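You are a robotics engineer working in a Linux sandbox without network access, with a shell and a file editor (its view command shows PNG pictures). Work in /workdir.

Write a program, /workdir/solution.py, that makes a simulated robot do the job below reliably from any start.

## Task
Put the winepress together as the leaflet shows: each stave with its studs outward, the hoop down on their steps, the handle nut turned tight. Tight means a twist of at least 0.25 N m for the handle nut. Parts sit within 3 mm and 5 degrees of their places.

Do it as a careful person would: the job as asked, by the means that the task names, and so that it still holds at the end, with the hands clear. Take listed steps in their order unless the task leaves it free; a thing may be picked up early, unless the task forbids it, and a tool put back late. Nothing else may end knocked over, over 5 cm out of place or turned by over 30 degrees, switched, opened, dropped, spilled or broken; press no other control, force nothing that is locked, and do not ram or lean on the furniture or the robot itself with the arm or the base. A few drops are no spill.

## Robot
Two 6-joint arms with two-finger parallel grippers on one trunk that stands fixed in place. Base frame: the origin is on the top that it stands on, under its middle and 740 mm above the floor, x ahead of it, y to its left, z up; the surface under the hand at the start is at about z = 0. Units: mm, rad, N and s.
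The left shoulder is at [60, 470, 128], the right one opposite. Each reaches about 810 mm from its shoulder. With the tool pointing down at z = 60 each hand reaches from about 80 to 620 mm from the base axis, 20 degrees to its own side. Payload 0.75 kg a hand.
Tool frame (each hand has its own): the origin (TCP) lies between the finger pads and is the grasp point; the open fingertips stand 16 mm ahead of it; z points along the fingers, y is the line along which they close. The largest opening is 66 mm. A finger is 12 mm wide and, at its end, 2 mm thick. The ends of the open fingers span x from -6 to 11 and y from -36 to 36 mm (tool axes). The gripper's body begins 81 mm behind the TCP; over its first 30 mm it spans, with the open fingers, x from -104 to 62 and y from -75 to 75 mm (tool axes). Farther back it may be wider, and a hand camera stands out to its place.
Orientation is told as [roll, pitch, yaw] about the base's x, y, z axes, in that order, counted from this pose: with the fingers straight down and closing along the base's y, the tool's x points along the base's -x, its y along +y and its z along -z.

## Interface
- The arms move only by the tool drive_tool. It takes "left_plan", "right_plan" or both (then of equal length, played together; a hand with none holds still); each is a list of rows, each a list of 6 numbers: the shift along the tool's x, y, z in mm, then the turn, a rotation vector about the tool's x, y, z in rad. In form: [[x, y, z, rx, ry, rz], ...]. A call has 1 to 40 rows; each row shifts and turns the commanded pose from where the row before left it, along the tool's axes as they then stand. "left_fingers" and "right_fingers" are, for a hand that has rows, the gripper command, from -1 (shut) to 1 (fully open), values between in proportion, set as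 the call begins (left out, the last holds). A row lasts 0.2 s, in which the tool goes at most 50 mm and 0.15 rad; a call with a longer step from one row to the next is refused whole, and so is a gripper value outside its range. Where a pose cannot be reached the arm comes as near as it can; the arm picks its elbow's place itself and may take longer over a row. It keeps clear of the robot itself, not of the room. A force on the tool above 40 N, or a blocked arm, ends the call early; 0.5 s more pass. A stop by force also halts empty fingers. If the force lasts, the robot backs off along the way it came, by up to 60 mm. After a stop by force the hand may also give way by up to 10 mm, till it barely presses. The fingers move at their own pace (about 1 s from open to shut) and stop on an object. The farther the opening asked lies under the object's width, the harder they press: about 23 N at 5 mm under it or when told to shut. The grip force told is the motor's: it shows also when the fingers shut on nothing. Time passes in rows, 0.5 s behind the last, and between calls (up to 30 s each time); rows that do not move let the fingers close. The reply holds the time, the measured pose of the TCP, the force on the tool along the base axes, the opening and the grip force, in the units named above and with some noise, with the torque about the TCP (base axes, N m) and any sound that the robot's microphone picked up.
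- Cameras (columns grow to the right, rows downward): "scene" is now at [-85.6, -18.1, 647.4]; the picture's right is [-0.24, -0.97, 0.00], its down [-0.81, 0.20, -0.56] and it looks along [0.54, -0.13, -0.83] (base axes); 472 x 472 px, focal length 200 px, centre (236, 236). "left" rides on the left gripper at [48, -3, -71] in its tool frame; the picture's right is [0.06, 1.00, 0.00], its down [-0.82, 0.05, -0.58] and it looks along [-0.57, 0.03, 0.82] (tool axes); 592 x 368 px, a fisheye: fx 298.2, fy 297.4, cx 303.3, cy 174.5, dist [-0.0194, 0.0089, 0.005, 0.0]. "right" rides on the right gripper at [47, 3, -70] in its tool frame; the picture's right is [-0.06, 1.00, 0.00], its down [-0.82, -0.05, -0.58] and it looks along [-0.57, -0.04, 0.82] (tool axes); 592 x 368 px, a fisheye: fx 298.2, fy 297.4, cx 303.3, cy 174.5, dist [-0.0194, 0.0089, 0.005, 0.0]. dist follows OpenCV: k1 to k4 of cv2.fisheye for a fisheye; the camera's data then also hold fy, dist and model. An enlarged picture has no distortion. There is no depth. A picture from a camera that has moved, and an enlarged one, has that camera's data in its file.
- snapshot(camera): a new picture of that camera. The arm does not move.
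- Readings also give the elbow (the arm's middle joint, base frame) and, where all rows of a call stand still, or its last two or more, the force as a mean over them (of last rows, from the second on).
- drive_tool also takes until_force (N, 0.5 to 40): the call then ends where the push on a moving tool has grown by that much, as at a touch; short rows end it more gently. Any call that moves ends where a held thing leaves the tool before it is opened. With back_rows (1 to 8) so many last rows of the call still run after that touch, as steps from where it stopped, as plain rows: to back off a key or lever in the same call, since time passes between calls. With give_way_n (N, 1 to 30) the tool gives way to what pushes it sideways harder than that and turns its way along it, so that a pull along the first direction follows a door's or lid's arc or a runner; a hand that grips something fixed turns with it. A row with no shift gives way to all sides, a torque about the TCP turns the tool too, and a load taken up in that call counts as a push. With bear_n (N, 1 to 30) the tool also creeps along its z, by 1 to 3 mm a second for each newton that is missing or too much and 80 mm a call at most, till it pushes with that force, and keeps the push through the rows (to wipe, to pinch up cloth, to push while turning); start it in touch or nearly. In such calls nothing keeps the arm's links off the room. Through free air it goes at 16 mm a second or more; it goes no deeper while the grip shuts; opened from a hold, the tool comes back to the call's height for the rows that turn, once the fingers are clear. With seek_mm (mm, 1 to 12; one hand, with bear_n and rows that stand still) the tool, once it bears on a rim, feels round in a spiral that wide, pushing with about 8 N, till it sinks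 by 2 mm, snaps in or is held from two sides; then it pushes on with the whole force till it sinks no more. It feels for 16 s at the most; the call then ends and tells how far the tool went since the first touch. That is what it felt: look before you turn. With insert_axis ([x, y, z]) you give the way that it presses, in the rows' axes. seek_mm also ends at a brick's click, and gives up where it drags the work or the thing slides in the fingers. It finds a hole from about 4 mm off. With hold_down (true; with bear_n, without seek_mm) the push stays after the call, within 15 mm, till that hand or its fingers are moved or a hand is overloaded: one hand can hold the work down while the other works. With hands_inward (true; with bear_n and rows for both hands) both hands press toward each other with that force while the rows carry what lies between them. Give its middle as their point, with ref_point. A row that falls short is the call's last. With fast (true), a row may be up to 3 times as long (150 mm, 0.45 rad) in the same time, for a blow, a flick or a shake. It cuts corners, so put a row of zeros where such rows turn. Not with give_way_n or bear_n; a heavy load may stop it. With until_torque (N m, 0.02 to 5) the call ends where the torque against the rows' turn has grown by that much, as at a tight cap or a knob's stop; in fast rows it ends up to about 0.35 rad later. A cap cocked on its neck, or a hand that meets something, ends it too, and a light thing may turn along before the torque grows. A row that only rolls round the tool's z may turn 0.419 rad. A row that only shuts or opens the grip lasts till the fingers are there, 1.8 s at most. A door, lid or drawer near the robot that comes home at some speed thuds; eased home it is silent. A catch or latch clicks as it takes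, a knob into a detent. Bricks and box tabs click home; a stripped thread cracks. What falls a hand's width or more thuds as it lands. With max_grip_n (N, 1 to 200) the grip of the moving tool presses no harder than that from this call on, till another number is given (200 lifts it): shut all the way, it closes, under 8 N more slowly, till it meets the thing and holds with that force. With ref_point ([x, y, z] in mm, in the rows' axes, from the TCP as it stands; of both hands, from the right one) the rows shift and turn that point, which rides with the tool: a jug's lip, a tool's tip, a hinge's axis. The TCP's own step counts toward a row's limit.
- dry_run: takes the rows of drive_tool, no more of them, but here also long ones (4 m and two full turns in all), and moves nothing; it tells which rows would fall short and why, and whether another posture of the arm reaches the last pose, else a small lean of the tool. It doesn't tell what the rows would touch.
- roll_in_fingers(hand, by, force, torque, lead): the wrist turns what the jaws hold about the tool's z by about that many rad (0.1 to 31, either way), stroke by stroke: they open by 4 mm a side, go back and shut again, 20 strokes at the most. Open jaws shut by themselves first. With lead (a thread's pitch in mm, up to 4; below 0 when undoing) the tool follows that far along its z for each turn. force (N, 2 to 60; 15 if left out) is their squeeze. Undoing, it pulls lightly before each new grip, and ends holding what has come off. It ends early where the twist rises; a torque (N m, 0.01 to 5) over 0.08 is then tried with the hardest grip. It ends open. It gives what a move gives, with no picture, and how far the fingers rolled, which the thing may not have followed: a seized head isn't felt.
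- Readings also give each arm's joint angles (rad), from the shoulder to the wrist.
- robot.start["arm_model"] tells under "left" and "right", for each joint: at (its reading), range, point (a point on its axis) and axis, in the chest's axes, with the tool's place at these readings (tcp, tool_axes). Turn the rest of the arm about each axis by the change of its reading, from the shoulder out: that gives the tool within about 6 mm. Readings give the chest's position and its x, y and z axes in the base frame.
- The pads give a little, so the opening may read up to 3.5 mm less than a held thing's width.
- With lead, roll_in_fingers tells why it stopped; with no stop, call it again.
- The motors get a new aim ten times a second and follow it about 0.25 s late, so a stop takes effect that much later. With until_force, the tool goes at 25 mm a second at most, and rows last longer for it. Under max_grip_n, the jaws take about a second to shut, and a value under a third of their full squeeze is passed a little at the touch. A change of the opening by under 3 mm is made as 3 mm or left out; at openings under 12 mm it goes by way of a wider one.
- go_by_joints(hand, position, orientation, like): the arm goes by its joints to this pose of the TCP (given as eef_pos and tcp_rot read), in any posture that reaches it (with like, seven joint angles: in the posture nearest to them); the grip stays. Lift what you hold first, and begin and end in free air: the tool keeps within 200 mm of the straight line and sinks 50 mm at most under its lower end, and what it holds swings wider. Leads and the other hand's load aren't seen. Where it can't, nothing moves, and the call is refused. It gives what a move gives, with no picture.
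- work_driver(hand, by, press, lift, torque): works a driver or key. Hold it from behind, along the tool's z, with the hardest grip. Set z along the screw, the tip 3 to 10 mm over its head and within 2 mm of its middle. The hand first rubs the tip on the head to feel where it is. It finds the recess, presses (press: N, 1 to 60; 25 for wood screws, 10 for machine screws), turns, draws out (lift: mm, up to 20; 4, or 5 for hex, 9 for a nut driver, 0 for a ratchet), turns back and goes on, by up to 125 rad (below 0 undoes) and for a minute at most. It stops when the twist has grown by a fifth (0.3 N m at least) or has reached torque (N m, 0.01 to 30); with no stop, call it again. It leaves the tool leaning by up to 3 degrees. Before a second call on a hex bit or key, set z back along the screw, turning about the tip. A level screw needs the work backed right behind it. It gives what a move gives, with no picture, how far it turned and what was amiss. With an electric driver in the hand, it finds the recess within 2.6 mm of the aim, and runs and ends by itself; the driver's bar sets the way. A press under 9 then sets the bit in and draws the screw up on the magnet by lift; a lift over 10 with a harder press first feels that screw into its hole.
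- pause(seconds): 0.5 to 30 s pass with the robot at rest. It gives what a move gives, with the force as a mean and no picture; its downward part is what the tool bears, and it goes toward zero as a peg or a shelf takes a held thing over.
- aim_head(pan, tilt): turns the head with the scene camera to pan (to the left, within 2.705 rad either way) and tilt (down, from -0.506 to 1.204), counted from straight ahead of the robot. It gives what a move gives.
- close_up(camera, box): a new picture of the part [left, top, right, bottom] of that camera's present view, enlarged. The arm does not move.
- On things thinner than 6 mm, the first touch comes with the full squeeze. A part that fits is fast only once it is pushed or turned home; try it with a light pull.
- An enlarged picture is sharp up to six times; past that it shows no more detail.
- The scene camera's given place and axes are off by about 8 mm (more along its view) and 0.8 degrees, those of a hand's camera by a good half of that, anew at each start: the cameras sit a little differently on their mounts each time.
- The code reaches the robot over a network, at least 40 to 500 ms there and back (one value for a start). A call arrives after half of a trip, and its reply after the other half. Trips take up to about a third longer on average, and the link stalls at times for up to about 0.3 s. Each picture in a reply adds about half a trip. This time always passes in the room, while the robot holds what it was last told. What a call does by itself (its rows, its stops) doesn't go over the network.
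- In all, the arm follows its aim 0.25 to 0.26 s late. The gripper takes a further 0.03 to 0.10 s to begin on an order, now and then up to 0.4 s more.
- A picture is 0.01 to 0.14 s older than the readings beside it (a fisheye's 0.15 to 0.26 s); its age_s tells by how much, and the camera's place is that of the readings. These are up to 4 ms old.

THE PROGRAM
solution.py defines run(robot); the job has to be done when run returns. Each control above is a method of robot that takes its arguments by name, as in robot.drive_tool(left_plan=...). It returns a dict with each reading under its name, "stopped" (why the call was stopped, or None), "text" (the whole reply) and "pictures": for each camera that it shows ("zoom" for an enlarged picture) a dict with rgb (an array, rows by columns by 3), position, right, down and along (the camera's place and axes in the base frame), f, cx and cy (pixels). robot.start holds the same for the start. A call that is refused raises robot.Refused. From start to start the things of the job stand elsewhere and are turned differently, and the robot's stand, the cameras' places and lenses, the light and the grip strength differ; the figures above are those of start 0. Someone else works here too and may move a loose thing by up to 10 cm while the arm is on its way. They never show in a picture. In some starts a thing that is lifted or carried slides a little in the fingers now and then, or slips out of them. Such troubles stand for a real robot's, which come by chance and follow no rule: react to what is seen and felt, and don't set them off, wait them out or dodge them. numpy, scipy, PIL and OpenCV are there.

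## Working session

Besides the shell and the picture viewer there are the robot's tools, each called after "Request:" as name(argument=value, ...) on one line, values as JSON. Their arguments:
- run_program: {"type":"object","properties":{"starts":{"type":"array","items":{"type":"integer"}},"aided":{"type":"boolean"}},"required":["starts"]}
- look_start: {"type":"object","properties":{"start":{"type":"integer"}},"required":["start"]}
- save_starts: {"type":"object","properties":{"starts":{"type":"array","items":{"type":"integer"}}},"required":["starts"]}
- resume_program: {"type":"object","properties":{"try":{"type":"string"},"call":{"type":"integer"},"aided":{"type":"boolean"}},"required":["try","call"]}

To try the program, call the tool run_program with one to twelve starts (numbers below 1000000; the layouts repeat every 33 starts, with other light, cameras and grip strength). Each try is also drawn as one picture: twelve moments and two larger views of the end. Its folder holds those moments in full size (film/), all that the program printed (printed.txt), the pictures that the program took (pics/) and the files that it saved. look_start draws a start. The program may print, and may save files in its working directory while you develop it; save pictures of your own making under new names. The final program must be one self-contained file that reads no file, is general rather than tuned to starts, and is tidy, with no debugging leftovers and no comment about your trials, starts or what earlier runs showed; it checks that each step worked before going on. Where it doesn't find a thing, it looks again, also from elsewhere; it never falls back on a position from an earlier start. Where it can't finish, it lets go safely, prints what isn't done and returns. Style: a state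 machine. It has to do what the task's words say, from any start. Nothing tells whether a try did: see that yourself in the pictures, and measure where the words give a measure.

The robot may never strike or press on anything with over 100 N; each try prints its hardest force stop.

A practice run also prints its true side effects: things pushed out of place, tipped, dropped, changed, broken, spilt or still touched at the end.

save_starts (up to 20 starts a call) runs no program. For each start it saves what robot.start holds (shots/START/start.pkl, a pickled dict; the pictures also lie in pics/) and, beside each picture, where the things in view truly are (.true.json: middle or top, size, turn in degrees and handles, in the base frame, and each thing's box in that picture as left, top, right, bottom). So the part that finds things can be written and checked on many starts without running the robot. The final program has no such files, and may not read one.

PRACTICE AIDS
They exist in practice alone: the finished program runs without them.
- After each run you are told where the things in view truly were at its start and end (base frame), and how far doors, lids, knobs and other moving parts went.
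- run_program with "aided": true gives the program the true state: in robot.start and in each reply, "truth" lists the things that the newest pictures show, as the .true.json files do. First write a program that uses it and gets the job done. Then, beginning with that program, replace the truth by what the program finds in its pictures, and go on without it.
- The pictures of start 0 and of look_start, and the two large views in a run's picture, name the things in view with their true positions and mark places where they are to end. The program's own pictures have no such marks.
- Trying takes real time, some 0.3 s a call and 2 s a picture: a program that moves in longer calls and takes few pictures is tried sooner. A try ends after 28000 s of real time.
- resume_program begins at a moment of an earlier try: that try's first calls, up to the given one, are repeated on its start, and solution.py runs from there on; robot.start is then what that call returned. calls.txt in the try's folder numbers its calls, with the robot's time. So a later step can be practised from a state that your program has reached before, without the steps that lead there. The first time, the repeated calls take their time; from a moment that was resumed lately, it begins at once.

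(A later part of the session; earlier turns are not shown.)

```bash
cd /workdir; cat src/65_errand.py src/70_nut.py
```

```text
# ---------------------------------------------------------------- moving a part

AT_REST = (10.0, 10.0, 3.0, 0.005, 0.005, 0.12)
TILTED = (6.0, 6.0, 3.0, 0.04, 0.04, 0.08)
NEARLY_THERE = (1.5, 1.5, 1.5, 0.004, 0.004, 0.006)
HELD_FAST = (1.0, 1.0, 1.0, 0.03, 0.008, 0.03)
IN_HAND = (7.0, 1.0, 10.0, 0.08, 0.15, 0.04)
SLIDES = [(0, 0, -down) for down in (0, 4, 8, 12, 16, 20)] + [(x, y, 0) for x, y in ((5, 0), (-5, 0), (0, 5), (0, -5))]
IN_PLACE = (1.0, 1.0, 1.0, 0.01, 0.01, 0.02)
LET_GO = (3.0, 3.0, 5.0, 0.05, 0.05, 0.05)
MISSES = [(0, 0, z) for z in (5, 10, 15)] + [(x, y) for x in (-2, 2) for y in (-2, 2)]
PROBES = [np.zeros(3)] * 2 + [(0.8 + 0.25 * k) * heading(2.4 * k) for k in range(8)]
PUSH = 1.5


def check_rest(room, arm, part):
    """Finds how a part that was just let go has come to rest."""
    fit = room.fit_twice_seen(arm, part, IN_PLACE, LET_GO, MISSES)
    note("check", fit, fit.x[:6], fit.x[6:])
    if fit.support < 0.5:
        raise Setback(f"the {part.kind.name} is not where it was left")
    part.pose = fit.pose


class Errand:
    """One part's way, in one hand, from where it rests to another place.

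    The load is the part in the tool's frame while it is held, and the goal is where the arm finds that it has to go.
    """

    def __init__(self, room, part, take, leave):
        self.room, self.part, self.take, self.leave = room, part, take, leave
        self.arm, self.hold, self.name = take.arm, take.hold, part.kind.name
        self.load, self.goal = None, leave.frame

    @property
    def held(self):
        return self.load.at(self.arm.tool @ self.load.pose)

    def tool_for(self, frame):
        return frame @ inverse(self.load.pose)

    def height_over(self, frame):
        return self.held.pose[2, 3] - frame[2, 3]

    def is_feasible(self):
        """Whether there is a clear way for the part, and the robot will let the hand take it."""
        arm, take, leave = self.arm, self.take, self.leave
        space = self.room.space(arm, self.hold.width, self.part.at(self.hold.pose), [self.part])
        if space.route(take.posture(take.place.stroke), leave.posture(leave.place.stroke)) is None:
            return False
        self.room.park(self.room.other(arm))
        nearer = shifted(self.hold.tool_for(take.frame), 5.0 * unit(arm.base.middle - self.part.middle))
        corners = self.room.space(arm, self.hold.opening).route(arm.angles, arm.posture(backed_off(nearer)))
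        return corners is not None and arm.is_allowed(corners + [arm.posture(nearer), take.posture(take.place.stroke)])

    def approach(self):
        """Brings the open fingers over the part, finds it anew, and tells whether the hold still suits it."""
        arm, part = self.arm, self.part
        part.pose = self.take.frame
        arm.set_fingers(self.hold.opening)
        self.room.space(arm, self.hold.opening).go(arm.posture(backed_off(self.hold.tool_for(part.pose))))
        for _ in range(3):
            expected = part.pose
            self.sight_part()
            if turn_of(part.pose, expected) > 0.6:
                return False
            arm.glide(backed_off(self.hold.tool_for(part.pose)))
            if length(part.pose[:3, 3] - expected[:3, 3]) < 10:
                return True
        raise Setback(f"the {self.name} does not stay put")

    def sight_part(self):
        part, group = self.part, self.room.group_of(self.part)
        others, view = self.room.things(*group), self.arm.look(part.points, 40.0)
        guesses = [moved(group, shifted(part.pose, [x, y, 0])) for x in (0, -9, 9) for y in (0, -9, 9)]
        spread = AT_REST if tilt_of(part.pose) < 0.04 else TILTED
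        found = moved(group, best_fit([view], guesses, spread, 10.0, others).pose)
        if self.hold in HOLDS[STAVE]:
            _, found = fit_facing([view], found, spread, others)
        fit = fit_things([view], found[:1], NEARLY_THERE, 3.0, others + found[1:])
        note("seen", fit, difference(fit.pose, part.pose, part.shape.middle), round(fit.merit, 2))
        if fit.support < 0.5:
            raise Setback(f"the {self.name} is not where it was")
        for thing, place in zip(group[1:], found[1:]):
            thing.pose = levelled(place.pose, thing.pose[2, 3])
        part.pose = fit.pose

    def grasp(self):
        arm, tool = self.arm, self.hold.tool_for(self.part.pose)
        arm.glide(backed_off(tool, 7.0))
        arm.settle(tool)
        width = arm.set_fingers(0.0)
        note("grasp", None, difference(arm.tool, tool, FINGERTIP), width)
        if not -4.5 < width - self.hold.width < 2.0:
            raise Setback(f"the fingers did not close on the {self.name}")
        self.load = self.part.at(inverse(arm.tool) @ self.part.pose)
        self.load.pose[1, 3] = self.hold.pose[1, 3]
        self.room.forget(self.part)
        arm.glide(raised(arm.tool, self.take.place.stroke), 10.0)

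    def holds_on(self):
        return self.load is not None and self.arm.opening > max(self.hold.width - 4.5, 1.5)

    def examine(self, drift=None):
        """Finds how the part sits in the fingers.

        Near the press the scene camera helps. The drift is how far the arm finds the press from where that camera
        does, with its spread; the spread left after the pictures of the part is taken up in the goal.
        """
        if not self.holds_on():
            raise Setback(f"the {self.name} has slipped out of the fingers")
        room, guess = self.room, self.load.pose
        near, tool = self.arm.look(self.held.points, 15.0), self.arm.tool
        sights = [Sight(near, self.part.shape, lambda x: tool @ nudged(guess, x, FINGERTIP), room.things() + near.robot_parts)]
        shift, spread = drift or (np.zeros(3), np.full(3, 0.01))
        if drift:
            far = room.scene_view(self.held.points, 20.0)
            sights.append(Sight(far, self.part.shape, lambda x: shifted(sights[0].placing(x), -shift - x[6:]),
                                room.things() + far.robot_parts))
        starts = [np.r_[(slide @ tool[:3, :3]) * [1, 0, 1], 0, turn] for slide in SLIDES for turn in (0, -0.1, 0.1)]
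        fit = surest_fit(sights, np.r_[HELD_FAST, spread], np.r_[IN_HAND, spread], starts)
        note("held", fit, fit.x[:6], fit.x[6:], [len(sight.hits) for sight in sights])
        if fit.support < 0.45:
            raise Setback(f"the {self.name} is not to be seen in the hand")
        self.load.pose, self.goal = inverse(tool) @ fit.pose, shifted(self.leave.frame, shift + fit.x[6:])

    def carry(self):
        self.examine()
        above = self.tool_for(raised(self.leave.frame, self.leave.place.stroke))
        self.room.space(self.arm, self.hold.width, self.load).go(self.arm.posture(above))

    def sight_drift(self):
        """How far from its known place the hand's camera finds the part's seat, and how sure that is."""
        point = self.leave.frame[:3, 3]
        if self.part.kind is STAVE:
            view = self.arm.look([point], 60.0)
            fit = fit_things([view], [self.room.pan], NEARLY_THERE, 3.0, self.room.fitted + [self.held], point)
            note("goal", fit, fit.x)
            if fit.support > 0.6:
                return fit.x[:3], np.sqrt(np.diag(fit.covariance)[:3]) + 0.2
        return np.zeros(3), DRIFT

    def push_down(self, frame, start, end, pace):
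        tools = [self.tool_for(raised(frame, height)) for height in (start, end)]
        note("hover", None, difference(inverse(frame) @ self.held.pose, np.eye(4)))
        self.arm.follow(self.arm.line(*tools, pace), touching=True)
        note("push", None, difference(inverse(frame) @ self.held.pose, np.eye(4)), round(end, 1), self.arm.reading("contact_force"))
        return self.height_over(frame)

    def lower(self):
        """Takes the part straight down to its place. Where it stands on an edge instead, it tries a little aside."""
        depth, end = self.leave.place.depth, self.leave.slide - (0.0 if self.leave.slide else PUSH)
        entry, low_enough = max(depth - 8.0, end), self.leave.slide + (np.clip(0.3 * depth, 3.0, 6.0) if depth else 12.0)
        for aside in PROBES:
            self.examine(self.sight_drift() if depth else None)
            frame = shifted(self.goal, aside)
            self.arm.glide(self.tool_for(raised(frame, depth + 11.0)), 8.0)
            self.arm.glide(self.tool_for(raised(frame, depth + 5.0)), 3.0)
            height = self.push_down(frame, depth + 4.0, entry, 2.0)
            if height < depth - 3.0 and entry > end:
                height = self.push_down(frame, entry, end, 8.0)
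            if height < low_enough and self.holds_on():
                self.goal = frame
                return
            self.arm.glide(self.tool_for(raised(frame, depth + 14.0)), 8.0, touching=True)
        raise Setback(f"the {self.name} does not go in")

    def thread(self):
        """Turns the nut on to its thread under a light push, and tries it with a light pull."""
        arm, turn = self.arm, self.leave.place.turn
        frames = [raised(screwed(self.goal, part * turn), -PUSH) for part in eased(turn / 0.1)]
        arm.follow([arm.posture(self.tool_for(frame)) for frame in frames], touching=True)
        tool = arm.tool
        arm.glide(raised(tool, 7.0), 3.0, touching=True)
        note("pull", None, difference(arm.tool, tool, FINGERTIP), self.height_over(self.goal), arm.reading("contact_force"))
        if arm.tool[2, 3] - tool[2, 3] > 4.0:
            raise Setback("the handle nut has not taken the thread")
        arm.glide(tool, 3.0, touching=True)

    def release(self):
        self.part.pose = screwed(self.leave.frame, self.leave.place.turn)
        self.room.loose.append(self.part)
        self.let_go()

    def let_go(self):
        """Opens the fingers and draws them back."""
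        arm, self.load = self.arm, None
        arm.relax()
        arm.set_fingers(max(self.hold.opening, arm.opening))
        arm.glide(backed_off(arm.tool), touching=True)

    def draw_out(self):
        """Lifts the part straight up, clear of any socket or spindle."""
        rise = self.leave.place.stroke - self.height_over(self.leave.frame)
        self.arm.glide(raised(self.arm.tool, float(np.clip(rise, 10.0, self.leave.place.stroke))), 8.0, touching=True)

    def turn_aside(self):
        """Makes for a free spot on the table instead."""
        mover = Mover(self.room, self.part)
        stops = [stop for rest in mover.rests([self.arm]) for stop in mover.stops(rest, [(self.arm, self.hold)]).values()]
        self.leave = min(stops, key=lambda stop: stop.cost, default=self.leave)


def nudge_hoop(room, hoop, seat):
    """Pushes the hoop, which has some play on the staves, to the middle of its seat with the shut fingers."""
    outward = bearing_of(hoop.pose[:3, 3] - seat[:3, 3])
    mover = Mover(room, hoop)
    place = Place([standing(seat[:3, 3], outward + turn) for turn in (-0.2, 0.0, 0.2)])
    for stop in sorted(mover.stops(place, mover.ways(HOOP_NUDGES)).values(), key=lambda stop: stop.cost)[:1]:
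        arm, tool = stop.arm, stop.hold.tool_for(stop.frame)
        beside = shifted(tool, 8.0 * stop.frame[:3, 0])
        room.park(room.other(arm))
        arm.set_fingers(0.0)
        room.space(arm, 0.0).go(arm.posture(backed_off(beside, 30.0)))
        arm.glide(beside, 8.0)
        arm.glide(shifted(tool, 4.0 * stop.frame[:3, 0]), 2.0)
        arm.glide(tool, 1.0, touching=True)
        note("nudge", None, difference(arm.tool, tool, FINGERTIP), round(outward, 2), stop.cost)
        arm.glide(beside, 4.0, touching=True)
        arm.glide(backed_off(beside, 30.0), touching=True)
        check_rest(room, arm, hoop)


# ---------------------------------------------------------------- tightening the nut

FORK_OPENING, FORK_PLAY = 54.0, 1.0
HANDLE_LEVEL = 30.0
ON_SPINDLE = (0.5, 0.5, 3.0, 0.005, 0.005, 1.0)
ROLL_LIMIT = 2.6
TWIST = 0.55
MOST_STROKES = 22


class Fork:
    """Screws the nut down. The open fingers straddle its handle, and the wrist rolls it on by half turns.

    The fingers come from straight above, or lean from the shoulder's side as little as the arm's reach allows.
    """

    def __init__(self, room, nut, level):
        self.room, self.nut, self.level = room, nut, level
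        self.arm = min(room.arms, key=lambda arm: length(arm.chain.shoulder - nut.middle))
        self.strokes, self.friction = 0, 0.0
        for self.lean in np.arange(0.0, 0.45, 0.04):
            angles = self.arm.chain.solve(self.tool(0.0, lifted=True))
            if angles is not None and angles[2] - self.arm.chain.crook > 0.5:
                break

    @property
    def height(self):
        return self.nut.pose[2, 3] - self.level

    @property
    def rolled(self):
        """The wrist's angle, counted clockwise as seen from above."""
        return self.arm.chain.sense * self.arm.angles[5]

    @property
    def twist(self):
        return float(self.arm.reading("wrist_torque") @ -self.arm.tool[:3, 2]) - self.friction

    def tool(self, yaw, lifted):
        """The tool's pose with the fingers to either side of a handle at this yaw, or just clear above it."""
        middle = self.nut.pose[:3, 3] + HANDLE_LEVEL * UP
        along = leaning(bearing_of(middle - self.arm.chain.shoulder), self.lean)[:, 2]
        across = unit(np.cross(along, heading(yaw)))
        depth = -17.0 - 28.0 * math.tan(self.lean) if lifted else 7.0 + 20.0 * math.tan(self.lean)
        return pose(middle + (depth - FINGERTIP[2]) * along, np.c_[np.cross(across, along), across, along])

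    def sight(self):
        """Finds how high the nut is and how its handle stands."""
        nut = self.nut
        starts = [(0, 0, z, 0, 0, yaw) for z in (-2, 2) for yaw in np.arange(-1.5, 1.6, 0.3)]
        fit = self.room.fit_twice_seen(self.arm, nut, ON_SPINDLE, ON_SPINDLE, starts)
        note("nut", fit, fit.x[:6], self.height + fit.x[2])
        if fit.support < 0.5:
            raise Setback("the handle nut is not to be seen on the spindle")
        nut.pose = standing(np.r_[self.room.pan.pose[:2, 3], fit.pose[2, 3]], yaw_of(fit.pose))

    def wound_back(self, lifted):
        """The joint angles that put the fork over the handle, with the wrist rolled back."""
        postures = [self.arm.posture(self.tool(yaw_of(self.nut.pose) + turn, lifted)) for turn in (0, math.pi)]
        return min(postures, key=lambda angles: abs(self.arm.chain.sense * angles[5] + ROLL_LIMIT / 2))

    def hover(self):
        arm, angles = self.arm, self.wound_back(lifted=True)
        if abs(arm.opening - FORK_OPENING) > 3:
            arm.set_fingers(FORK_OPENING)
        if length(arm.tool[:3, 3] - arm.chain.forward(angles)[:3, 3]) > 10:
            self.room.park(self.room.other(arm))
            self.room.space(arm, FORK_OPENING).go(angles)
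        elif abs(arm.angles[5] - angles[5]) > 0.1:
            arm.travel([angles])

    def roll(self, end, step, **options):
        others, rolls = self.arm.angles[:5], np.linspace(self.rolled, end, 2 + int(abs(end - self.rolled) / step))
        return self.arm.follow([np.r_[others, self.arm.chain.sense * roll] for roll in rolls[1:]], touching=True, **options)

    def stroke(self):
        """Turns the nut on as far as the wrist goes, and tells whether it came to a stop on the way."""
        arm, self.strokes = self.arm, self.strokes + 1
        self.hover()
        if self.strokes % 4 == 1:
            self.sight()
            self.hover()
        arm.glide(arm.chain.forward(self.wound_back(lifted=False)), 10.0)
        start = self.rolled
        self.roll(start + FORK_PLAY / 2, 0.14)
        self.friction += self.twist
        stopped = self.roll(ROLL_LIMIT, 0.14 if self.height > 2 * PITCH else 0.1, until_torque=0.25)
        self.nut.pose = screwed(self.nut.pose, max(self.rolled - start - FORK_PLAY, 0.0))
        note("stroke", None, None, round(self.lean, 2), round(self.height, 1), round(self.friction, 2), round(self.twist, 2), stopped)
        return stopped is not None

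    def pull_tight(self):
        """Rolls on in small steps, and tells whether the twist has reached its mark twice running."""
        arm, start, reached = self.arm, self.rolled, 0
        for _ in range(20):
            if reached == 2 or self.rolled > ROLL_LIMIT + 0.25:
                break
            arm.drive([arm.command @ standing([0, 0, 0], 0.03)] * 3)
            reached = reached + 1 if self.twist > TWIST else 0
            note("twist", None, None, round(self.rolled - start, 3), round(self.twist, 2))
        self.nut.pose = screwed(self.nut.pose, self.rolled - start)
        return reached == 2

    def withdraw(self):
        """Eases the fingers off the handle and lifts them clear."""
        arm = self.arm
        self.roll(self.rolled - FORK_PLAY / 2, 0.14)
        arm.glide(pose(self.tool(0.0, lifted=True)[:3, 3], arm.tool[:3, :3]), 10.0, touching=True)
```

```bash
cd /workdir; cat src/80_job.py; cat dev/dbg.py; cat tmp/drop2.py; cat dev/build.sh dev/res.sh dev/off.py
```

```text
# ---------------------------------------------------------------- the job

MOST_ATTEMPTS = 14
STARTING_TURN = 1.0
HOOP_PLAY = 1.7


class Seat:
    """Where a part belongs, in the pan's frame, and the height of what it has to be lowered into or over."""

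    def __init__(self, kind, frame, top, most_slide=0.0, turn=0.0):
        self.kind, self.frame, self.depth, self.most_slide, self.turn = kind, frame, top - frame[2, 3], most_slide, turn

    def place(self, pan):
        frame = pan.pose @ self.frame
        return Place([frame] if self.kind is STAVE else turned_every_way(frame), self.depth, self.most_slide, self.turn)

    def guesses(self, pan):
        """The poses in which a part may sit here, or be stuck on its way down."""
        yaws = np.arange(0.0, math.pi, 0.35) if self.kind is NUT else (0.0, math.pi)[:1 + (self.kind is STAVE)]
        return [pan.pose @ self.frame @ standing(rise * UP, yaw) for rise in np.arange(0.0, self.depth, 10.0) for yaw in yaws]

    def misfit(self, part, pan):
        """How far a part is beside this seat, over it and turned from it."""
        frame = inverse(pan.pose @ self.frame) @ part.pose
        return length(frame[:2, 3]), frame[2, 3], turn_of(frame, np.eye(4)) if self.kind is STAVE else tilt_of(frame)

    def is_filled_by(self, part, pan):
        aside, above, turn = self.misfit(part, pan)
        return aside < 5.0 and -5.0 < above < 3.0 and turn < 4 * DEGREE


def leaflet_order():
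    stack = (DISC, PLATE, SPACER, SPACER, WASHER)
    levels = FLOOR + np.cumsum([0.0] + [kind.height for kind in stack])
    on_spindle = [Seat(kind, pose(level * UP), SPINDLE_TOP, 52.0) for kind, level in zip(stack, levels)]
    staves = [Seat(STAVE, SOCKETS[index], SOCKET_TOP) for index in (4, 5, 3, 6, 2, 7, 1, 8, 0, 9)]
    hoop = Seat(HOOP, pose((FLOOR + STAVE_STEP) * UP), FLOOR + STAVE_LENGTH, 20.0)
    nut = Seat(NUT, pose((levels[-1] + THREAD_START) * UP), SPINDLE_TOP, turn=STARTING_TURN)
    return on_spindle[:4] + staves + [hoop] + on_spindle[4:] + [nut]


class State(Enum):
    WAKE = auto()
    CALIBRATE = auto()
    SURVEY = auto()
    TRACE = auto()
    SPOT = auto()
    SEARCH = auto()
    CHOOSE = auto()
    APPROACH = auto()
    GRASP = auto()
    CARRY = auto()
    LOWER = auto()
    THREAD = auto()
    RELEASE = auto()
    CHECK = auto()
    CENTRE = auto()
    TURN = auto()
    TIGHTEN = auto()
    RECOVER = auto()
    FINISH = auto()
    DONE = auto()


class Job:
    """The state machine. Each state has a method of its name that returns the next state.

    Seats holds what is still to be fitted, in order. Errands and setbacks are counted for the seat in hand.
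    """

    def __init__(self, robot):
        self.room, self.state, self.seats = Room(robot), State.WAKE, leaflet_order()
        self.troubles = (Setback, robot.Refused)
        self.errand, self.fork, self.calibrated, self.tight = None, None, False, False
        self.errands, self.setbacks, self.nudges, self.last_place = [], 0, 0, None

    def step(self):
        try:
            self.state = getattr(self, self.state.name.lower())()
        except self.troubles as trouble:
            print(f"{self.state.name.lower()}: {trouble}")
            self.setbacks += 1
            self.state = State.RECOVER if self.setbacks + len(self.errands) < MOST_ATTEMPTS else State.FINISH

    def wake(self):
        for arm in self.room.arms:
            arm.travel([arm.home])
        self.room.head.aim(0.2 * math.sin(2.0 * self.setbacks), HEAD_TILT)
        self.room.find_pan()
        return State.SURVEY

    def calibrate(self):
        calibration = Calibration(self.room)
        for arm in self.room.arms:
            calibration.calibrate(arm)
            self.room.park(arm)
        self.room.align_head()
        self.calibrated = True
        return State.SURVEY

    def survey(self):
        self.room.survey()
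        return State.SPOT if self.last_place is None else State.TRACE

    def trace(self):
        """Looks from close by for a part that went astray, at its seat and where it was last."""
        room, seat, point, self.last_place = self.room, self.seats[0], self.last_place, None
        at_press = length(point[:2] - room.pan.pose[:2, 3]) < 120.0
        if room.missing(seat.kind):
            room.search(seat.kind, np.r_[point[:2], 100.0 if at_press else 40.0], [seat.guesses(room.pan)] * at_press)
        for arm in room.arms:
            room.park(arm)
        return State.SPOT

    def spot(self):
        room, views = self.room, self.room.overview()
        for kind in STOCK:
            room.find_on_table(kind, views, room.scene_view)
        if not self.calibrated:
            return State.CALIBRATE
        return State.SEARCH if self.seats and not room.at_hand(self.seats[0].kind) else State.CHOOSE

    def search(self):
        """Looks with the hands' cameras on the press and the rack, behind them, and then all over the table."""
        room, seat = self.room, self.seats[0]
        tall = [thing.middle for thing in (room.rack, room.pan) if thing]
        behind = [point + 140.0 * unit(point - room.head.eye[:3, 3]) for point in tall]
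        spread_out = [(x, y) for y in (480, 240, 0, -240, -480) for x in (190, 450)]
        room.search(seat.kind, room.pan.middle, [seat.guesses(room.pan)])
        for point in tall[:-1] + behind + spread_out:
            if not room.at_hand(seat.kind):
                room.search(seat.kind, np.r_[point[:2], 40.0])
        if not room.at_hand(seat.kind):
            raise Setback(f"no {seat.kind.name} is in sight")
        return State.CHOOSE

    def choose(self):
        self.errand = None
        if not self.seats:
            return State.TURN
        room, seat = self.room, self.seats[0]
        parts = room.at_hand(seat.kind)
        for part in parts:
            if seat.is_filled_by(part, room.pan):
                return self.accept(part)
        if not parts:
            return State.RECOVER
        if self.setbacks + len(self.errands) >= MOST_ATTEMPTS:
            return State.FINISH
        self.errand = self.plan(parts, seat.place(room.pan))
        self.errands.append(self.errand)
        note("plan", None, None, describe(self))
        return State.APPROACH

    def plan(self, parts, target):
        """The easiest errand for one of some parts: for those that stand free, else the racked, else the fallen ones.

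        A hold that was tried before for this seat counts as harder.
        """
        room, tried = self.room, Counter((errand.arm, errand.hold) for errand in self.errands)
        parts = sorted(parts, key=lambda part: -length(part.middle - room.arms[1].chain.shoulder))
        fallen = [part for part in parts if tilt_of(part.pose) > math.pi / 4]
        racked = [part for part in parts if part in room.racked]
        free = [part for part in parts if part not in fallen + racked]
        for some in (free, racked[:1] + racked[1:][-1:], racked[1:-1], fallen):
            plans = [(cost + 8.0 * rank + 10.0 * tried[take.arm, take.hold], Errand(room, part, take, leave))
                     for rank, part in enumerate(some) for cost, take, leave in Mover(room, part).choices(target)]
            for _, errand in sorted(plans, key=lambda plan: plan[0])[:16]:
                if errand.is_feasible():
                    return errand
        raise Setback(f"no arm can take the {parts[0].kind.name} to its place")

    def accept(self, part):
        """Counts a part as fitted and goes on to the next seat, once the hoop is centred."""
        room, seat = self.room, self.seats[0]
        if seat.kind is HOOP and seat.misfit(part, room.pan)[0] > HOOP_PLAY and self.nudges < 3:
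            return State.CENTRE
        room.forget(part)
        room.fitted.append(part)
        if seat.kind is NUT:
            self.fork = Fork(room, part, seat.frame[2, 3] - THREAD_START)
        self.seats, self.errands, self.setbacks = self.seats[1:], [], 0
        return State.CHOOSE

    def approach(self):
        return State.GRASP if self.errand.approach() else State.CHOOSE

    def grasp(self):
        self.errand.grasp()
        return State.CARRY

    def carry(self):
        self.errand.carry()
        return State.LOWER

    def lower(self):
        self.errand.lower()
        return State.THREAD if self.errand.leave.place.turn else State.RELEASE

    def thread(self):
        self.errand.thread()
        return State.RELEASE

    def release(self):
        self.errand.release()
        return State.CHECK

    def check(self):
        errand = self.errand
        if tilt_of(errand.part.pose) > ASKEW:
            return State.RECOVER
        check_rest(self.room, errand.arm, errand.part)
        if errand.leave.place.depth and not self.seats[0].is_filled_by(errand.part, self.room.pan):
            raise Setback(f"the {errand.name} does not sit right")
        return State.CHOOSE

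    def centre(self):
        self.nudges += 1
        hoop = next(part for part in self.room.loose if part.kind is HOOP)
        nudge_hoop(self.room, hoop, self.room.pan.pose @ self.seats[0].frame)
        return State.CHOOSE

    def turn(self):
        if self.fork.strokes == MOST_STROKES:
            return State.FINISH
        if self.fork.stroke():
            return State.TIGHTEN
        self.fork.withdraw()
        return State.TURN

    def tighten(self):
        reached = self.fork.pull_tight()
        self.fork.withdraw()
        self.fork.sight()
        self.tight = reached and self.fork.height < 2.0
        return State.FINISH if self.tight else State.TURN

    def recover(self):
        """Tries again with a part that is still held, or clears the hands away and takes stock."""
        errand = self.errand
        if errand and errand.holds_on() and self.setbacks < MOST_ATTEMPTS // 2:
            if self.setbacks % 2 == 0:
                errand.turn_aside()
            errand.draw_out()
            return State.CARRY
        if errand:
            self.errand, self.last_place = None, (errand.held if errand.load else errand.part).middle
            if errand.part not in self.room.racked or self.setbacks > 1:
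                self.room.forget(errand.part)
            errand.let_go()
        for arm in self.room.arms:
            self.room.park(arm)
        return State.SURVEY if self.calibrated else State.WAKE

    def finish(self):
        """Sets down what is still held, takes the hands away, and tells what is not done."""
        errand, steps = self.errand, []
        if errand and errand.holds_on():
            steps += [errand.draw_out, errand.turn_aside, errand.carry, errand.lower]
        steps += [errand.let_go] if errand else []
        for step in steps + [partial(self.room.park, arm) for arm in self.room.arms]:
            try:
                step()
            except self.troubles as trouble:
                print(f"finish: {trouble}")
        undone = [f"{count} x {name} not fitted" for name, count in Counter(seat.kind.name for seat in self.seats).items()]
        undone += [] if self.tight else ["the handle nut not tight"]
        print("Not done: " + ", ".join(undone) if undone else "The winepress is together and its nut is tight.")
        return State.DONE


def run(robot):
    job = Job(robot)
    while job.state is not State.DONE:
        job.step()


import pickle,time,os,glob,traceback,io
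from PIL import Image
np.set_printoptions(precision=1,suppress=True,linewidth=170)
CALLS=[0]; LOG=[]
def drawfit(view,fits,scale=1.0):
    im=cv2.resize(np.clip(view.rgb,0,255).astype(np.uint8),None,fx=scale,fy=scale,interpolation=cv2.INTER_CUBIC)
    for f in fits:
      for s in f.sights:
        if s.view is not view or not len(s.points): continue
        u=(view.pixels_of(apply(s.placing(f.x),s.points))+0.5)*scale-0.5
        for p,h in zip(u,s.hits): cv2.circle(im,(int(round(p[0]*8)),int(round(p[1]*8))),8,(0,255,0) if h>0.4 else (0,120,255),-1,cv2.LINE_AA,3)
    return im
def log(*a):
    with open('log.txt','a') as f: print(CALLS[0],*a,file=f)
def note(tag,fit,d=None,*more):
    if not LOG: return
    if fit is not None:
        for k,v in enumerate({id(s.view):s.view for s in fit.sights}.values()):
            n=f'n{CALLS[0]:04d}_{tag}'
            while os.path.exists(n+'.jpg'): n+='+'
            Image.fromarray(drawfit(v,[fit])).save(n+'.jpg',quality=90)
    log(' ',tag,'' if fit is None else f'{fit.support:.2f}/{fit.samples}','' if d is None else np.array(d)*([1,1,1,57.3,57.3,57.3] if len(d)==6 else 1),*more)
def describe(job):
    e=job.errand; h=e.hold.pose
    return f"{e.name} {e.arm.name} {e.part.pose[:3,3].round()} cost {e.take.cost:.0f}/{e.leave.cost:.0f} slide {e.leave.slide:.0f} lean {np.degrees(np.arctan2(-h[0,2],-h[2,2])):.0f} "+("" if e.leave.place.depth else f"-> {e.leave.frame[:3,3]}")
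class Counting:
    def __init__(s,robot): s.r=robot; s.start=robot.start; s.Refused=robot.Refused
    def __getattr__(s,n):
        f=getattr(s.r,n)
        def g(**k):
            r=f(**k)
            CALLS[0]+=1
            with open('replies.pkl','ab') as o: pickle.dump((CALLS[0],n,k,{**r,'pictures':{c:{a:b for a,b in p.items() if a!='rgb'} for c,p in r.get('pictures',{}).items() if c=='zoom'}}),o)
            if r.get('stopped') or 'out of reach' in r.get('text','') or 'fall short' in r.get('text','') or 'sound' in r.get('text','').lower() or 'heard' in r.get('text','').lower(): log('  TEXT',n,r.get('stopped'),' | '.join(l for l in r['text'].split('\n') if not l.startswith(('left_','right_','chest','head pan','clock')))[:400])
            return r
        return g
def registry(robot):
    R={id(robot):'ROBOT',id(robot.Refused):'robot.Refused'}
    for n,v in list(globals().items()):
        if isinstance(v,(Kind,Shape)) or isinstance(v,type) and v.__module__==Kind.__module__: R[id(v)]=n
        if isinstance(v,Kind): R[id(v.shape)]=n+'.shape'
    N={id(v):n for n,v in globals().items() if isinstance(v,Kind)}
    for n,H in (('HOLDS',HOLDS),('RIGHTING_HOLDS',RIGHTING_HOLDS)):
        for k,hs in H.items():
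            for i,h in enumerate(hs): R[id(h)]=f'{n}[{N[id(k)]}][{i}]'
    for m in State: R[id(m)]='State.'+m.name
    return R
def dump(job,name):
    R=registry(job.room.link.robot)
    class P(pickle.Pickler):
        def persistent_id(s,o):
            if isinstance(o,np.ndarray) and o.size>100000: return f'np.zeros({o.shape},np.uint8)'
            return R.get(id(o))
    with open(name,'wb') as f: P(f).dump(job)
def restore(robot,name):
    class U(pickle.Unpickler):
        def persistent_load(s,p): return robot if p=='ROBOT' else eval(p,globals(),{'robot':robot})
    return U(open(name,'rb')).load()
def begin(robot):
    robot=Counting(robot); LOG.append(1); os.makedirs('ck',exist_ok=True)
    if robot.start['clock']>0:
        name=open('/workdir/tmp/resume').read().strip(); CALLS[0]=int(os.path.basename(name)[:4]); job=restore(robot,name)
        job.__dict__.setdefault('last_place',None); PATCH(job); return job
    return Job(robot)
PATCH=lambda job: None
UNTIL=lambda job: False
def drive_job(job):
    while job.state is not State.DONE and not UNTIL(job):
        dump(job,f'ck/{CALLS[0]:04d}_{job.state.name}.pkl'); t=time.process_time(); st=job.state; n=job.setbacks
        job.step(); log(st.name,f"{job.room.link.readings['clock']:.0f}s cpu {time.process_time()-t:.1f}",'SETBACK' if job.setbacks>n else '')
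    dump(job,f'ck/{CALLS[0]:04d}_{job.state.name}.pkl'); print('seats left',len(job.seats),'calls',CALLS[0])
def run(robot):
    drive_job(begin(robot))


def drop(job, rng):
    e=job.errand; arm=e.arm; room=job.room
    above = e.tool_for(raised(e.leave.frame, e.leave.place.stroke))
    space=room.space(arm, e.hold.width, e.load)
    corners=space.route(arm.angles, arm.posture(above))
    if corners:
        keep=arm.follow; rows=int(rng.integers(1,22))
        def part(path,**o):
            n=1
            while n<min(rows,len(path)) and length((arm.chain.forward(path[n])@e.load.pose)[:2,3]-room.pan.pose[:2,3])>175: n+=1
            keep(path[:n],**o)
        arm.follow=part; arm.travel(corners); del arm.follow
    t=nudged(arm.tool,np.r_[0,0,0,rng.normal(size=2)*0.08,0],e.held.middle); q=arm.reach(t)
    if q is not None and (space.room(q)>3).all(): arm.travel([q])
    log('DROP',e.name,e.held.pose[:3,3],'from',e.take.frame[:3,3])
    arm.set_fingers(arm.opening+6); arm.set_fingers(0.0)
def drive_job(job):
    done=set(); rng=np.random.default_rng(int(abs(job.room.arms[0].read_pose[0,3])*10))
    while job.state is not State.DONE and job.state is not State.TURN:
        dump(job,f'ck/{CALLS[0]:04d}_{job.state.name}.pkl'); t=time.process_time(); st=job.state; n=job.setbacks
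        if st is State.CARRY and len(job.seats) not in done:
            done.add(len(job.seats)); drop(job,rng)
        job.step(); log(st.name,f"{job.room.link.readings['clock']:.0f}s cpu {time.process_time()-t:.1f}",'SETBACK' if job.setbacks>n else '')
        if job.setbacks>=4: break
    dump(job,f'ck/{CALLS[0]:04d}_{job.state.name}.pkl'); print('seats left',len(job.seats),'calls',CALLS[0])
#!/bin/bash
# usage: build.sh [upto] [extra files...]
cd /workdir; upto=${1:-99}; shift
: > solution.py
for f in src/*.py; do b=$(basename $f); [[ "${b:0:2}" > "$upto" ]] || cat $f >> solution.py; done
for f in "$@"; do cat $f >> solution.py; done
python -c "import ast;ast.parse(open('/workdir/solution.py').read())" && wc -l solution.py
#!/bin/bash
# usage: res.sh run call state [extra files]  -> builds a dev program that resumes at that checkpoint
cd /workdir; f=$(ls runs/$1*/ck/$(printf %04d $2)_$3.pkl) || exit 1; echo /workdir/$f > tmp/resume; shift 3; dev/build.sh 99 dev/dbg.py "$@"
import sys,time; sys.path.insert(0,'/workdir/dev')
from core import pic,save,plot
import glob,os
for _f in sorted(glob.glob('/workdir/src/*.py'))+['/workdir/dev/dbg.py']: exec(compile(open(_f).read(),_f,'exec'))
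FITS=[]
def note(tag,fit,d=None,*more):
    if fit is not None: FITS.append(fit)
    print(CALLS[0],tag,'' if fit is None else f'{fit.support:.2f}/{fit.samples}','' if d is None else np.array(d)*([1,1,1,57.3,57.3,57.3] if len(d)==6 else 1),*more)
@lru_cache(3)
def replies(run):
    R={}
    if os.path.exists(f'{run}/replies.pkl'):
        with open(f'{run}/replies.pkl','rb') as f:
            while True:
                try: c,n,k,r=pickle.load(f); R[c]=(n,k,r)
                except EOFError: break
    return R
def picname(run,call):
    C=[c for c,v in replies(run).items() if v[0]=='close_up']; F=sorted(glob.glob(run+'/pics/*zoom.png'),key=lambda f:int(os.path.basename(f).split('_')[0]))
    return F[C.index(call)-len(C)]
class Replay:
    class Refused(Exception): pass
    def __init__(s,run): s.run=run; s.R=replies(run)
    def __getattr__(s,n):
        def g(**k):
            CALLS[0]+=1; m,_,r=s.R[CALLS[0]]; assert m==n,(CALLS[0],m,n)
            if n=='close_up': r['pictures']['zoom']['rgb']=pic(picname(s.run,CALLS[0]))['rgb']
            return r
        return g
def ck(run,call,state='*'):
    run=glob.glob(f'/workdir/runs/{run}*')[0]; CALLS[0]=call
    return restore(Replay(run),sorted(glob.glob(f'{run}/ck/{call:04d}_{state}.pkl'),key=os.path.getmtime)[-1])
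def hand_view(run,call,arm,opening):
    p=pic(picname(glob.glob(f'/workdir/runs/{run}*')[0],call)); tool=arm.chain.forward(arm.chain.solve(camera_pose(p)@inverse(arm.read_mount))+arm.offsets)
    return View(p,tool@arm.mount,arm.camera.table,[Thing(fingers_shape(opening),tool)]),tool
def show(fits,cols=3,scale=.66): save([drawfit(f.sights[0].view,[f],scale) for f in fits],'/workdir/tmp/m.png',cols)
```

```bash
cd /workdir; cat tmp/t.py; ls runs | tail -20; cat dev/rep.py; cat dev/sum.py; cat dev/lg.sh
```

```text
exec(open('/workdir/dev/off.py').read())
def hv(run,job,calls):
    out=[]
    for c in calls:
        n,k,r=replies(glob.glob(f'/workdir/runs/{run}*')[0])[c]; arm=[a for a in job.room.arms if a.name==k['camera']][0]
        out.append(hand_view(run,c,arm,66)[0])
    return out
def note(tag,fit,d=None,*more):
    if tag=='find': FITS.append(fit); print(tag,f'{fit.support:.2f}/{fit.samples}',d,*more,fit.pose[:3,0].round(1),fit.pose[:3,2].round(1),fit.x[6:])
for run,end in [("038_start90",560)]:
    c=max(int(os.path.basename(f)[:4]) for f in glob.glob(f'/workdir/runs/{run}/ck/*TRACE*') if int(os.path.basename(f)[:4])<end)
    job=ck(run,c,'TRACE'); R=replies(f'/workdir/runs/{run}')
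    views=hv(run,job,[k for k in range(c+1,end+1) if R[k][0]=='close_up'])
    t=time.time(); job.room.find_tumbled(STAVE,views,np.r_[job.last_place[:2],40],[]); print(run,end,time.time()-t)
f0=FITS[0]
fr=STAVE.half_turned(f0.pose,2); fr=shifted(fr,[0,0,4.4])
f1=fit_things(views,[Thing(STAVE.shape,fr)],ANYHOW,3.0,job.room.things()); print(f1.support,f1.merit,f1.samples,apply(f1.pose,STAVE.shape.middle),f1.pose[:3,0],f1.x[6:])
ims=[]
for f in (f0,f1):
    for s in f.sights:
        im=drawfit(s.view,[f],2.0); u=(s.view.pixels_of(apply(f.pose,STAVE.shape.middle))[0]*2).astype(int); ims.append(im[max(u[1]-190,0):u[1]+190,max(u[0]-190,0):u[0]+190])
save(ims,'/workdir/tmp/m.png',3)
033_start76
033_start77
033_start78
033_start79
033_start80
033_start81
033_start82
033_start83
033_start84
033_start85
033_start86
033_start87
034_start82
035_start82
036_start83
037_start83
038_start88
038_start89
038_start90
038_start91
"""usage: re.py runprefix[,..] STATE [kind regex] [threshold]; replays one state from all checkpoints"""
exec(open('/workdir/dev/off.py').read())
import re as _re
if os.path.exists('/workdir/tmp/patch.py'): exec(open('/workdir/tmp/patch.py').read())
rows=[]
def note(tag,fit,d=None,*more):
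    if fit is not None and tag!='goal': rows.append((name,tag,CALLS[0],fit.support,fit.merit,fit.samples,np.array(d)))
for prefix in sys.argv[1].split(','):
  for run in sorted(glob.glob(f'/workdir/runs/{prefix}*')):
    for f in sorted(glob.glob(f'{run}/ck/*_{sys.argv[2]}.pkl')):
        job=ck(os.path.basename(run),int(os.path.basename(f)[:4]),sys.argv[2])
        if len(sys.argv)>3 and not _re.search(sys.argv[3],job.errand.name): continue
        name=os.path.basename(run)[-8:]+' '+job.errand.name[:5]
        try: getattr(job,sys.argv[2].lower())()
        except (AssertionError,KeyError): pass
        except Setback as x: print(name,CALLS[0],x)
T=float(sys.argv[4]) if len(sys.argv)>4 else 0.6
for n,t,c,s,m,k,d in rows:
    if s<T or length(d[:3])>3.5: print(n,t,c,f'{s:.2f} {m:.2f} /{k}',d[:6]*[1,1,1,57.3,57.3,57.3],d[6:])
for key in sorted({(r[0].split()[1],r[1]) for r in rows}):
    R=[r for r in rows if (r[0].split()[1],r[1])==key]; S=[r[3] for r in R]; M=[r[4] for r in R]; D=[length(r[6][:3]) for r in R]
    print(key,len(R),f'support {min(S):.2f} {np.median(S):.2f} merit {min(M):.2f} {np.median(M):.2f} shift {np.median(D):.1f} {max(D):.1f}')
import sys,glob,re
for d in sorted(glob.glob(f'/workdir/runs/{sys.argv[1]}*')):
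    out=[];tw=[];nuts=[];st=0
    for l in open(d+'/log.txt'):
        w=l.split()
        if len(w)<2: continue
        if w[1]=='plan':
            m=re.search(r'plan\s+(\w+).*?(left|right).*lean (-?\d+)(.*)',l); out.append([m[1][:2]+m[2][0].upper()+m[3]+('>' if '->' in m[4] else ''),0,'',w[0]])
        elif w[1]=='held' and out: out[-1][1]+=1
        elif 'SETBACK' in l and out: out[-1][2]+=f'!{w[1][:3]}@{w[0]}'
        elif w[1]=='nudge': out[-1][2]+=f'+nudge@{w[0]}'
        elif w[1]=='stroke': st+=1
        elif w[1]=='twist': tw.append(w[-1])
        elif w[1]=='nut': nuts.append(f'{float(w[-1]):.1f}')
    print(d.split('/')[-1][4:],' '.join(a+(f'*{n-1}@{c}' if n>2 else '')+s for a,n,s,c in out),f'| strokes {st} h',' '.join(nuts),'tw',' '.join(tw[-4:]))
#!/bin/bash
# usage: lg.sh run [regex] [tail]
cd /workdir; grep -E "${2:-.}" runs/$1*/log.txt | grep -vE "^[0-9]+ [A-Z]+ [0-9]+s cpu [0-9.]+ $" | tail -${3:-60} | sed -E 's/ +/ /g' | cut -c1-${4:-170}
```

```bash
cd /workdir; dev/lg.sh 038_start90 '' 60 170; ls runs/038_start90*/ck | tail
```

```text
732 seen 0.26/132 [ 0.5 0.6 1.6 0.3 -0.3 -0.2] 0.11
732 APPROACH 1136s cpu 1.6 SETBACK
740 facing [60.4 44.1]
740 rack 0.66/1142 [425.9 305.7 0.5] 0.6035848645873609
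756 tumbled 0.69 [450.7 372.1 44. ]
756 tumbled 0.56 [432.7 348.1 26. ]
756 tumbled 0.45 [456.7 276.1 74. ]
756 find 0.33/302 [460.1 382.5 27. ] stave 0.2 135
756 find 0.24/192 [427.5 343.5 20.6] stave 0.17 127
756 find 0.38/351 [464.2 275.3 67.6] stave 0.32 23
756 find 0.00/0 [240.3 182.4 56. ] stave 0.0 0
756 find 0.00/0 [222.8 150.4 56. ] stave 0.0 0
756 find 0.41/66 [362.9 132.9 56. ] stave 0.13 0
756 find 0.00/0 [ 232.7 -169.4 56. ] stave 0.0 0
756 find 0.00/0 [ 232.9 -164.7 56. ] stave 0.0 0
756 find 0.00/0 [408.8 106.9 56. ] stave 0.0 0
761 find 0.36/98 [ 703.1 -420.5 5. ] thrust washer 0.22 0
762 find 0.33/99 [ 649.6 -495.3 5. ] thrust washer 0.24 0
763 find 0.31/99 [ 688.1 -533.1 5. ] thrust washer 0.19 0
764 find 0.16/99 [735.7 515.6 5. ] thrust washer 0.13 0
765 find 0.25/99 [693.9 490.1 5. ] thrust washer 0.15 0
766 find 0.17/219 [120.8 50.9 56. ] stave 0.13 0
767 find 0.17/219 [136.3 83.3 56. ] stave 0.13 0
768 find 0.17/218 [ 650. -415.1 56. ] stave 0.08 0
769 find 0.19/218 [576.5 441.4 56. ] stave 0.07 0
770 find 0.17/137 [ 690.7 -511. 56. ] stave 0.09 0
771 find 0.21/126 [523.6 325.2 56. ] stave 0.14 0
772 plan stave left [451. 306. 6.] cost 3/1 slide 0 lean 15 -> [110. 0. 0.]
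776 facing [41.6 25.8]
776 seen 0.13/123 [ 0.6 -0.3 1.5 -0.2 -0.5 -0.1] 0.06
776 APPROACH 1201s cpu 1.3 SETBACK
784 facing [60.6 44.4]
784 rack 0.66/1142 [426. 305.7 0.5] 0.6060674770447717
800 tumbled 0.56 [426.8 348.2 20. ]
800 tumbled 0.49 [456.8 276.2 74. ]
800 tumbled 0.46 [468.8 294.2 110. ]
800 find 0.25/197 [429.9 345.1 17.8] stave 0.18 127
800 find 0.42/275 [464.9 278.8 74.5] stave 0.32 158
800 find 0.33/378 [474.4 328.9 97.4] stave 0.25 111
800 find 0.00/0 [223.7 150.3 56. ] stave 0.0 0
800 find 0.00/0 [243.3 185.4 56. ] stave 0.0 0
800 find 0.43/62 [363. 126.9 56. ] stave 0.14 0
800 find 0.00/0 [233.7 168. 56. ] stave 0.0 0
800 find 0.00/0 [ 229.6 -171.3 56. ] stave 0.0 0
800 find 0.00/0 [ 230.6 -168.2 56. ] stave 0.0 0
805 find 0.30/98 [ 716.8 -447.6 5. ] thrust washer 0.25 0
806 find 0.26/99 [ 653.6 -504.7 5. ] thrust washer 0.19 0
807 find 0.26/99 [ 690.9 -532. 5. ] thrust washer 0.17 0
808 find 0.15/99 [712.4 547.2 5. ] thrust washer 0.12 0
809 find 0.24/99 [695. 490.8 5. ] thrust washer 0.16 0
810 find 0.18/219 [120.9 50.6 56. ] stave 0.14 0
811 find 0.18/219 [136.1 83. 56. ] stave 0.14 0
812 find 0.15/218 [ 650.4 -414.8 56. ] stave 0.07 0
813 find 0.22/218 [576.5 441.3 56. ] stave 0.08 0
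814 find 0.15/178 [ 692.2 -513.1 56. ] stave 0.07 0
815 find 0.20/126 [523. 325. 56.] stave 0.13 0
816 plan stave left [451. 306. 6.] cost 2/1 slide 0 lean -15 -> [145. 35. 0.]
820 facing [42.5 29.2]
820 seen 0.12/90 [ 1.5 -0.5 1.6 -0.1 -0.1 -0.1] 0.07
820 APPROACH 1268s cpu 1.2 SETBACK
0757_SPOT.pkl
0771_CHOOSE.pkl
0772_APPROACH.pkl
0776_RECOVER.pkl
0780_SURVEY.pkl
0787_TRACE.pkl
0801_SPOT.pkl
0815_CHOOSE.pkl
0816_APPROACH.pkl
0820_RECOVER.pkl
```

```bash
cd /workdir; time python tmp/t.py
```

```text
find 0.71/504 [149.7  75.    1.6] stave 0.67 87 [ 0.  -0.1 -1. ] [-0.5 -0.9  0.1] [-1.5  0.8 -0.1 -0.2 -1.7 -0.3]
038_start90 560 4.7817466259002686
0.4600355625152588 0.433439270919327 261 [149.1  74.7   4.6] [-0.   0.1  1. ] [ 0.3 -0.4  0.2  0.5 -0.1  0.2]
real	0m6.265s
user	0m6.943s
sys	0m0.212s
```

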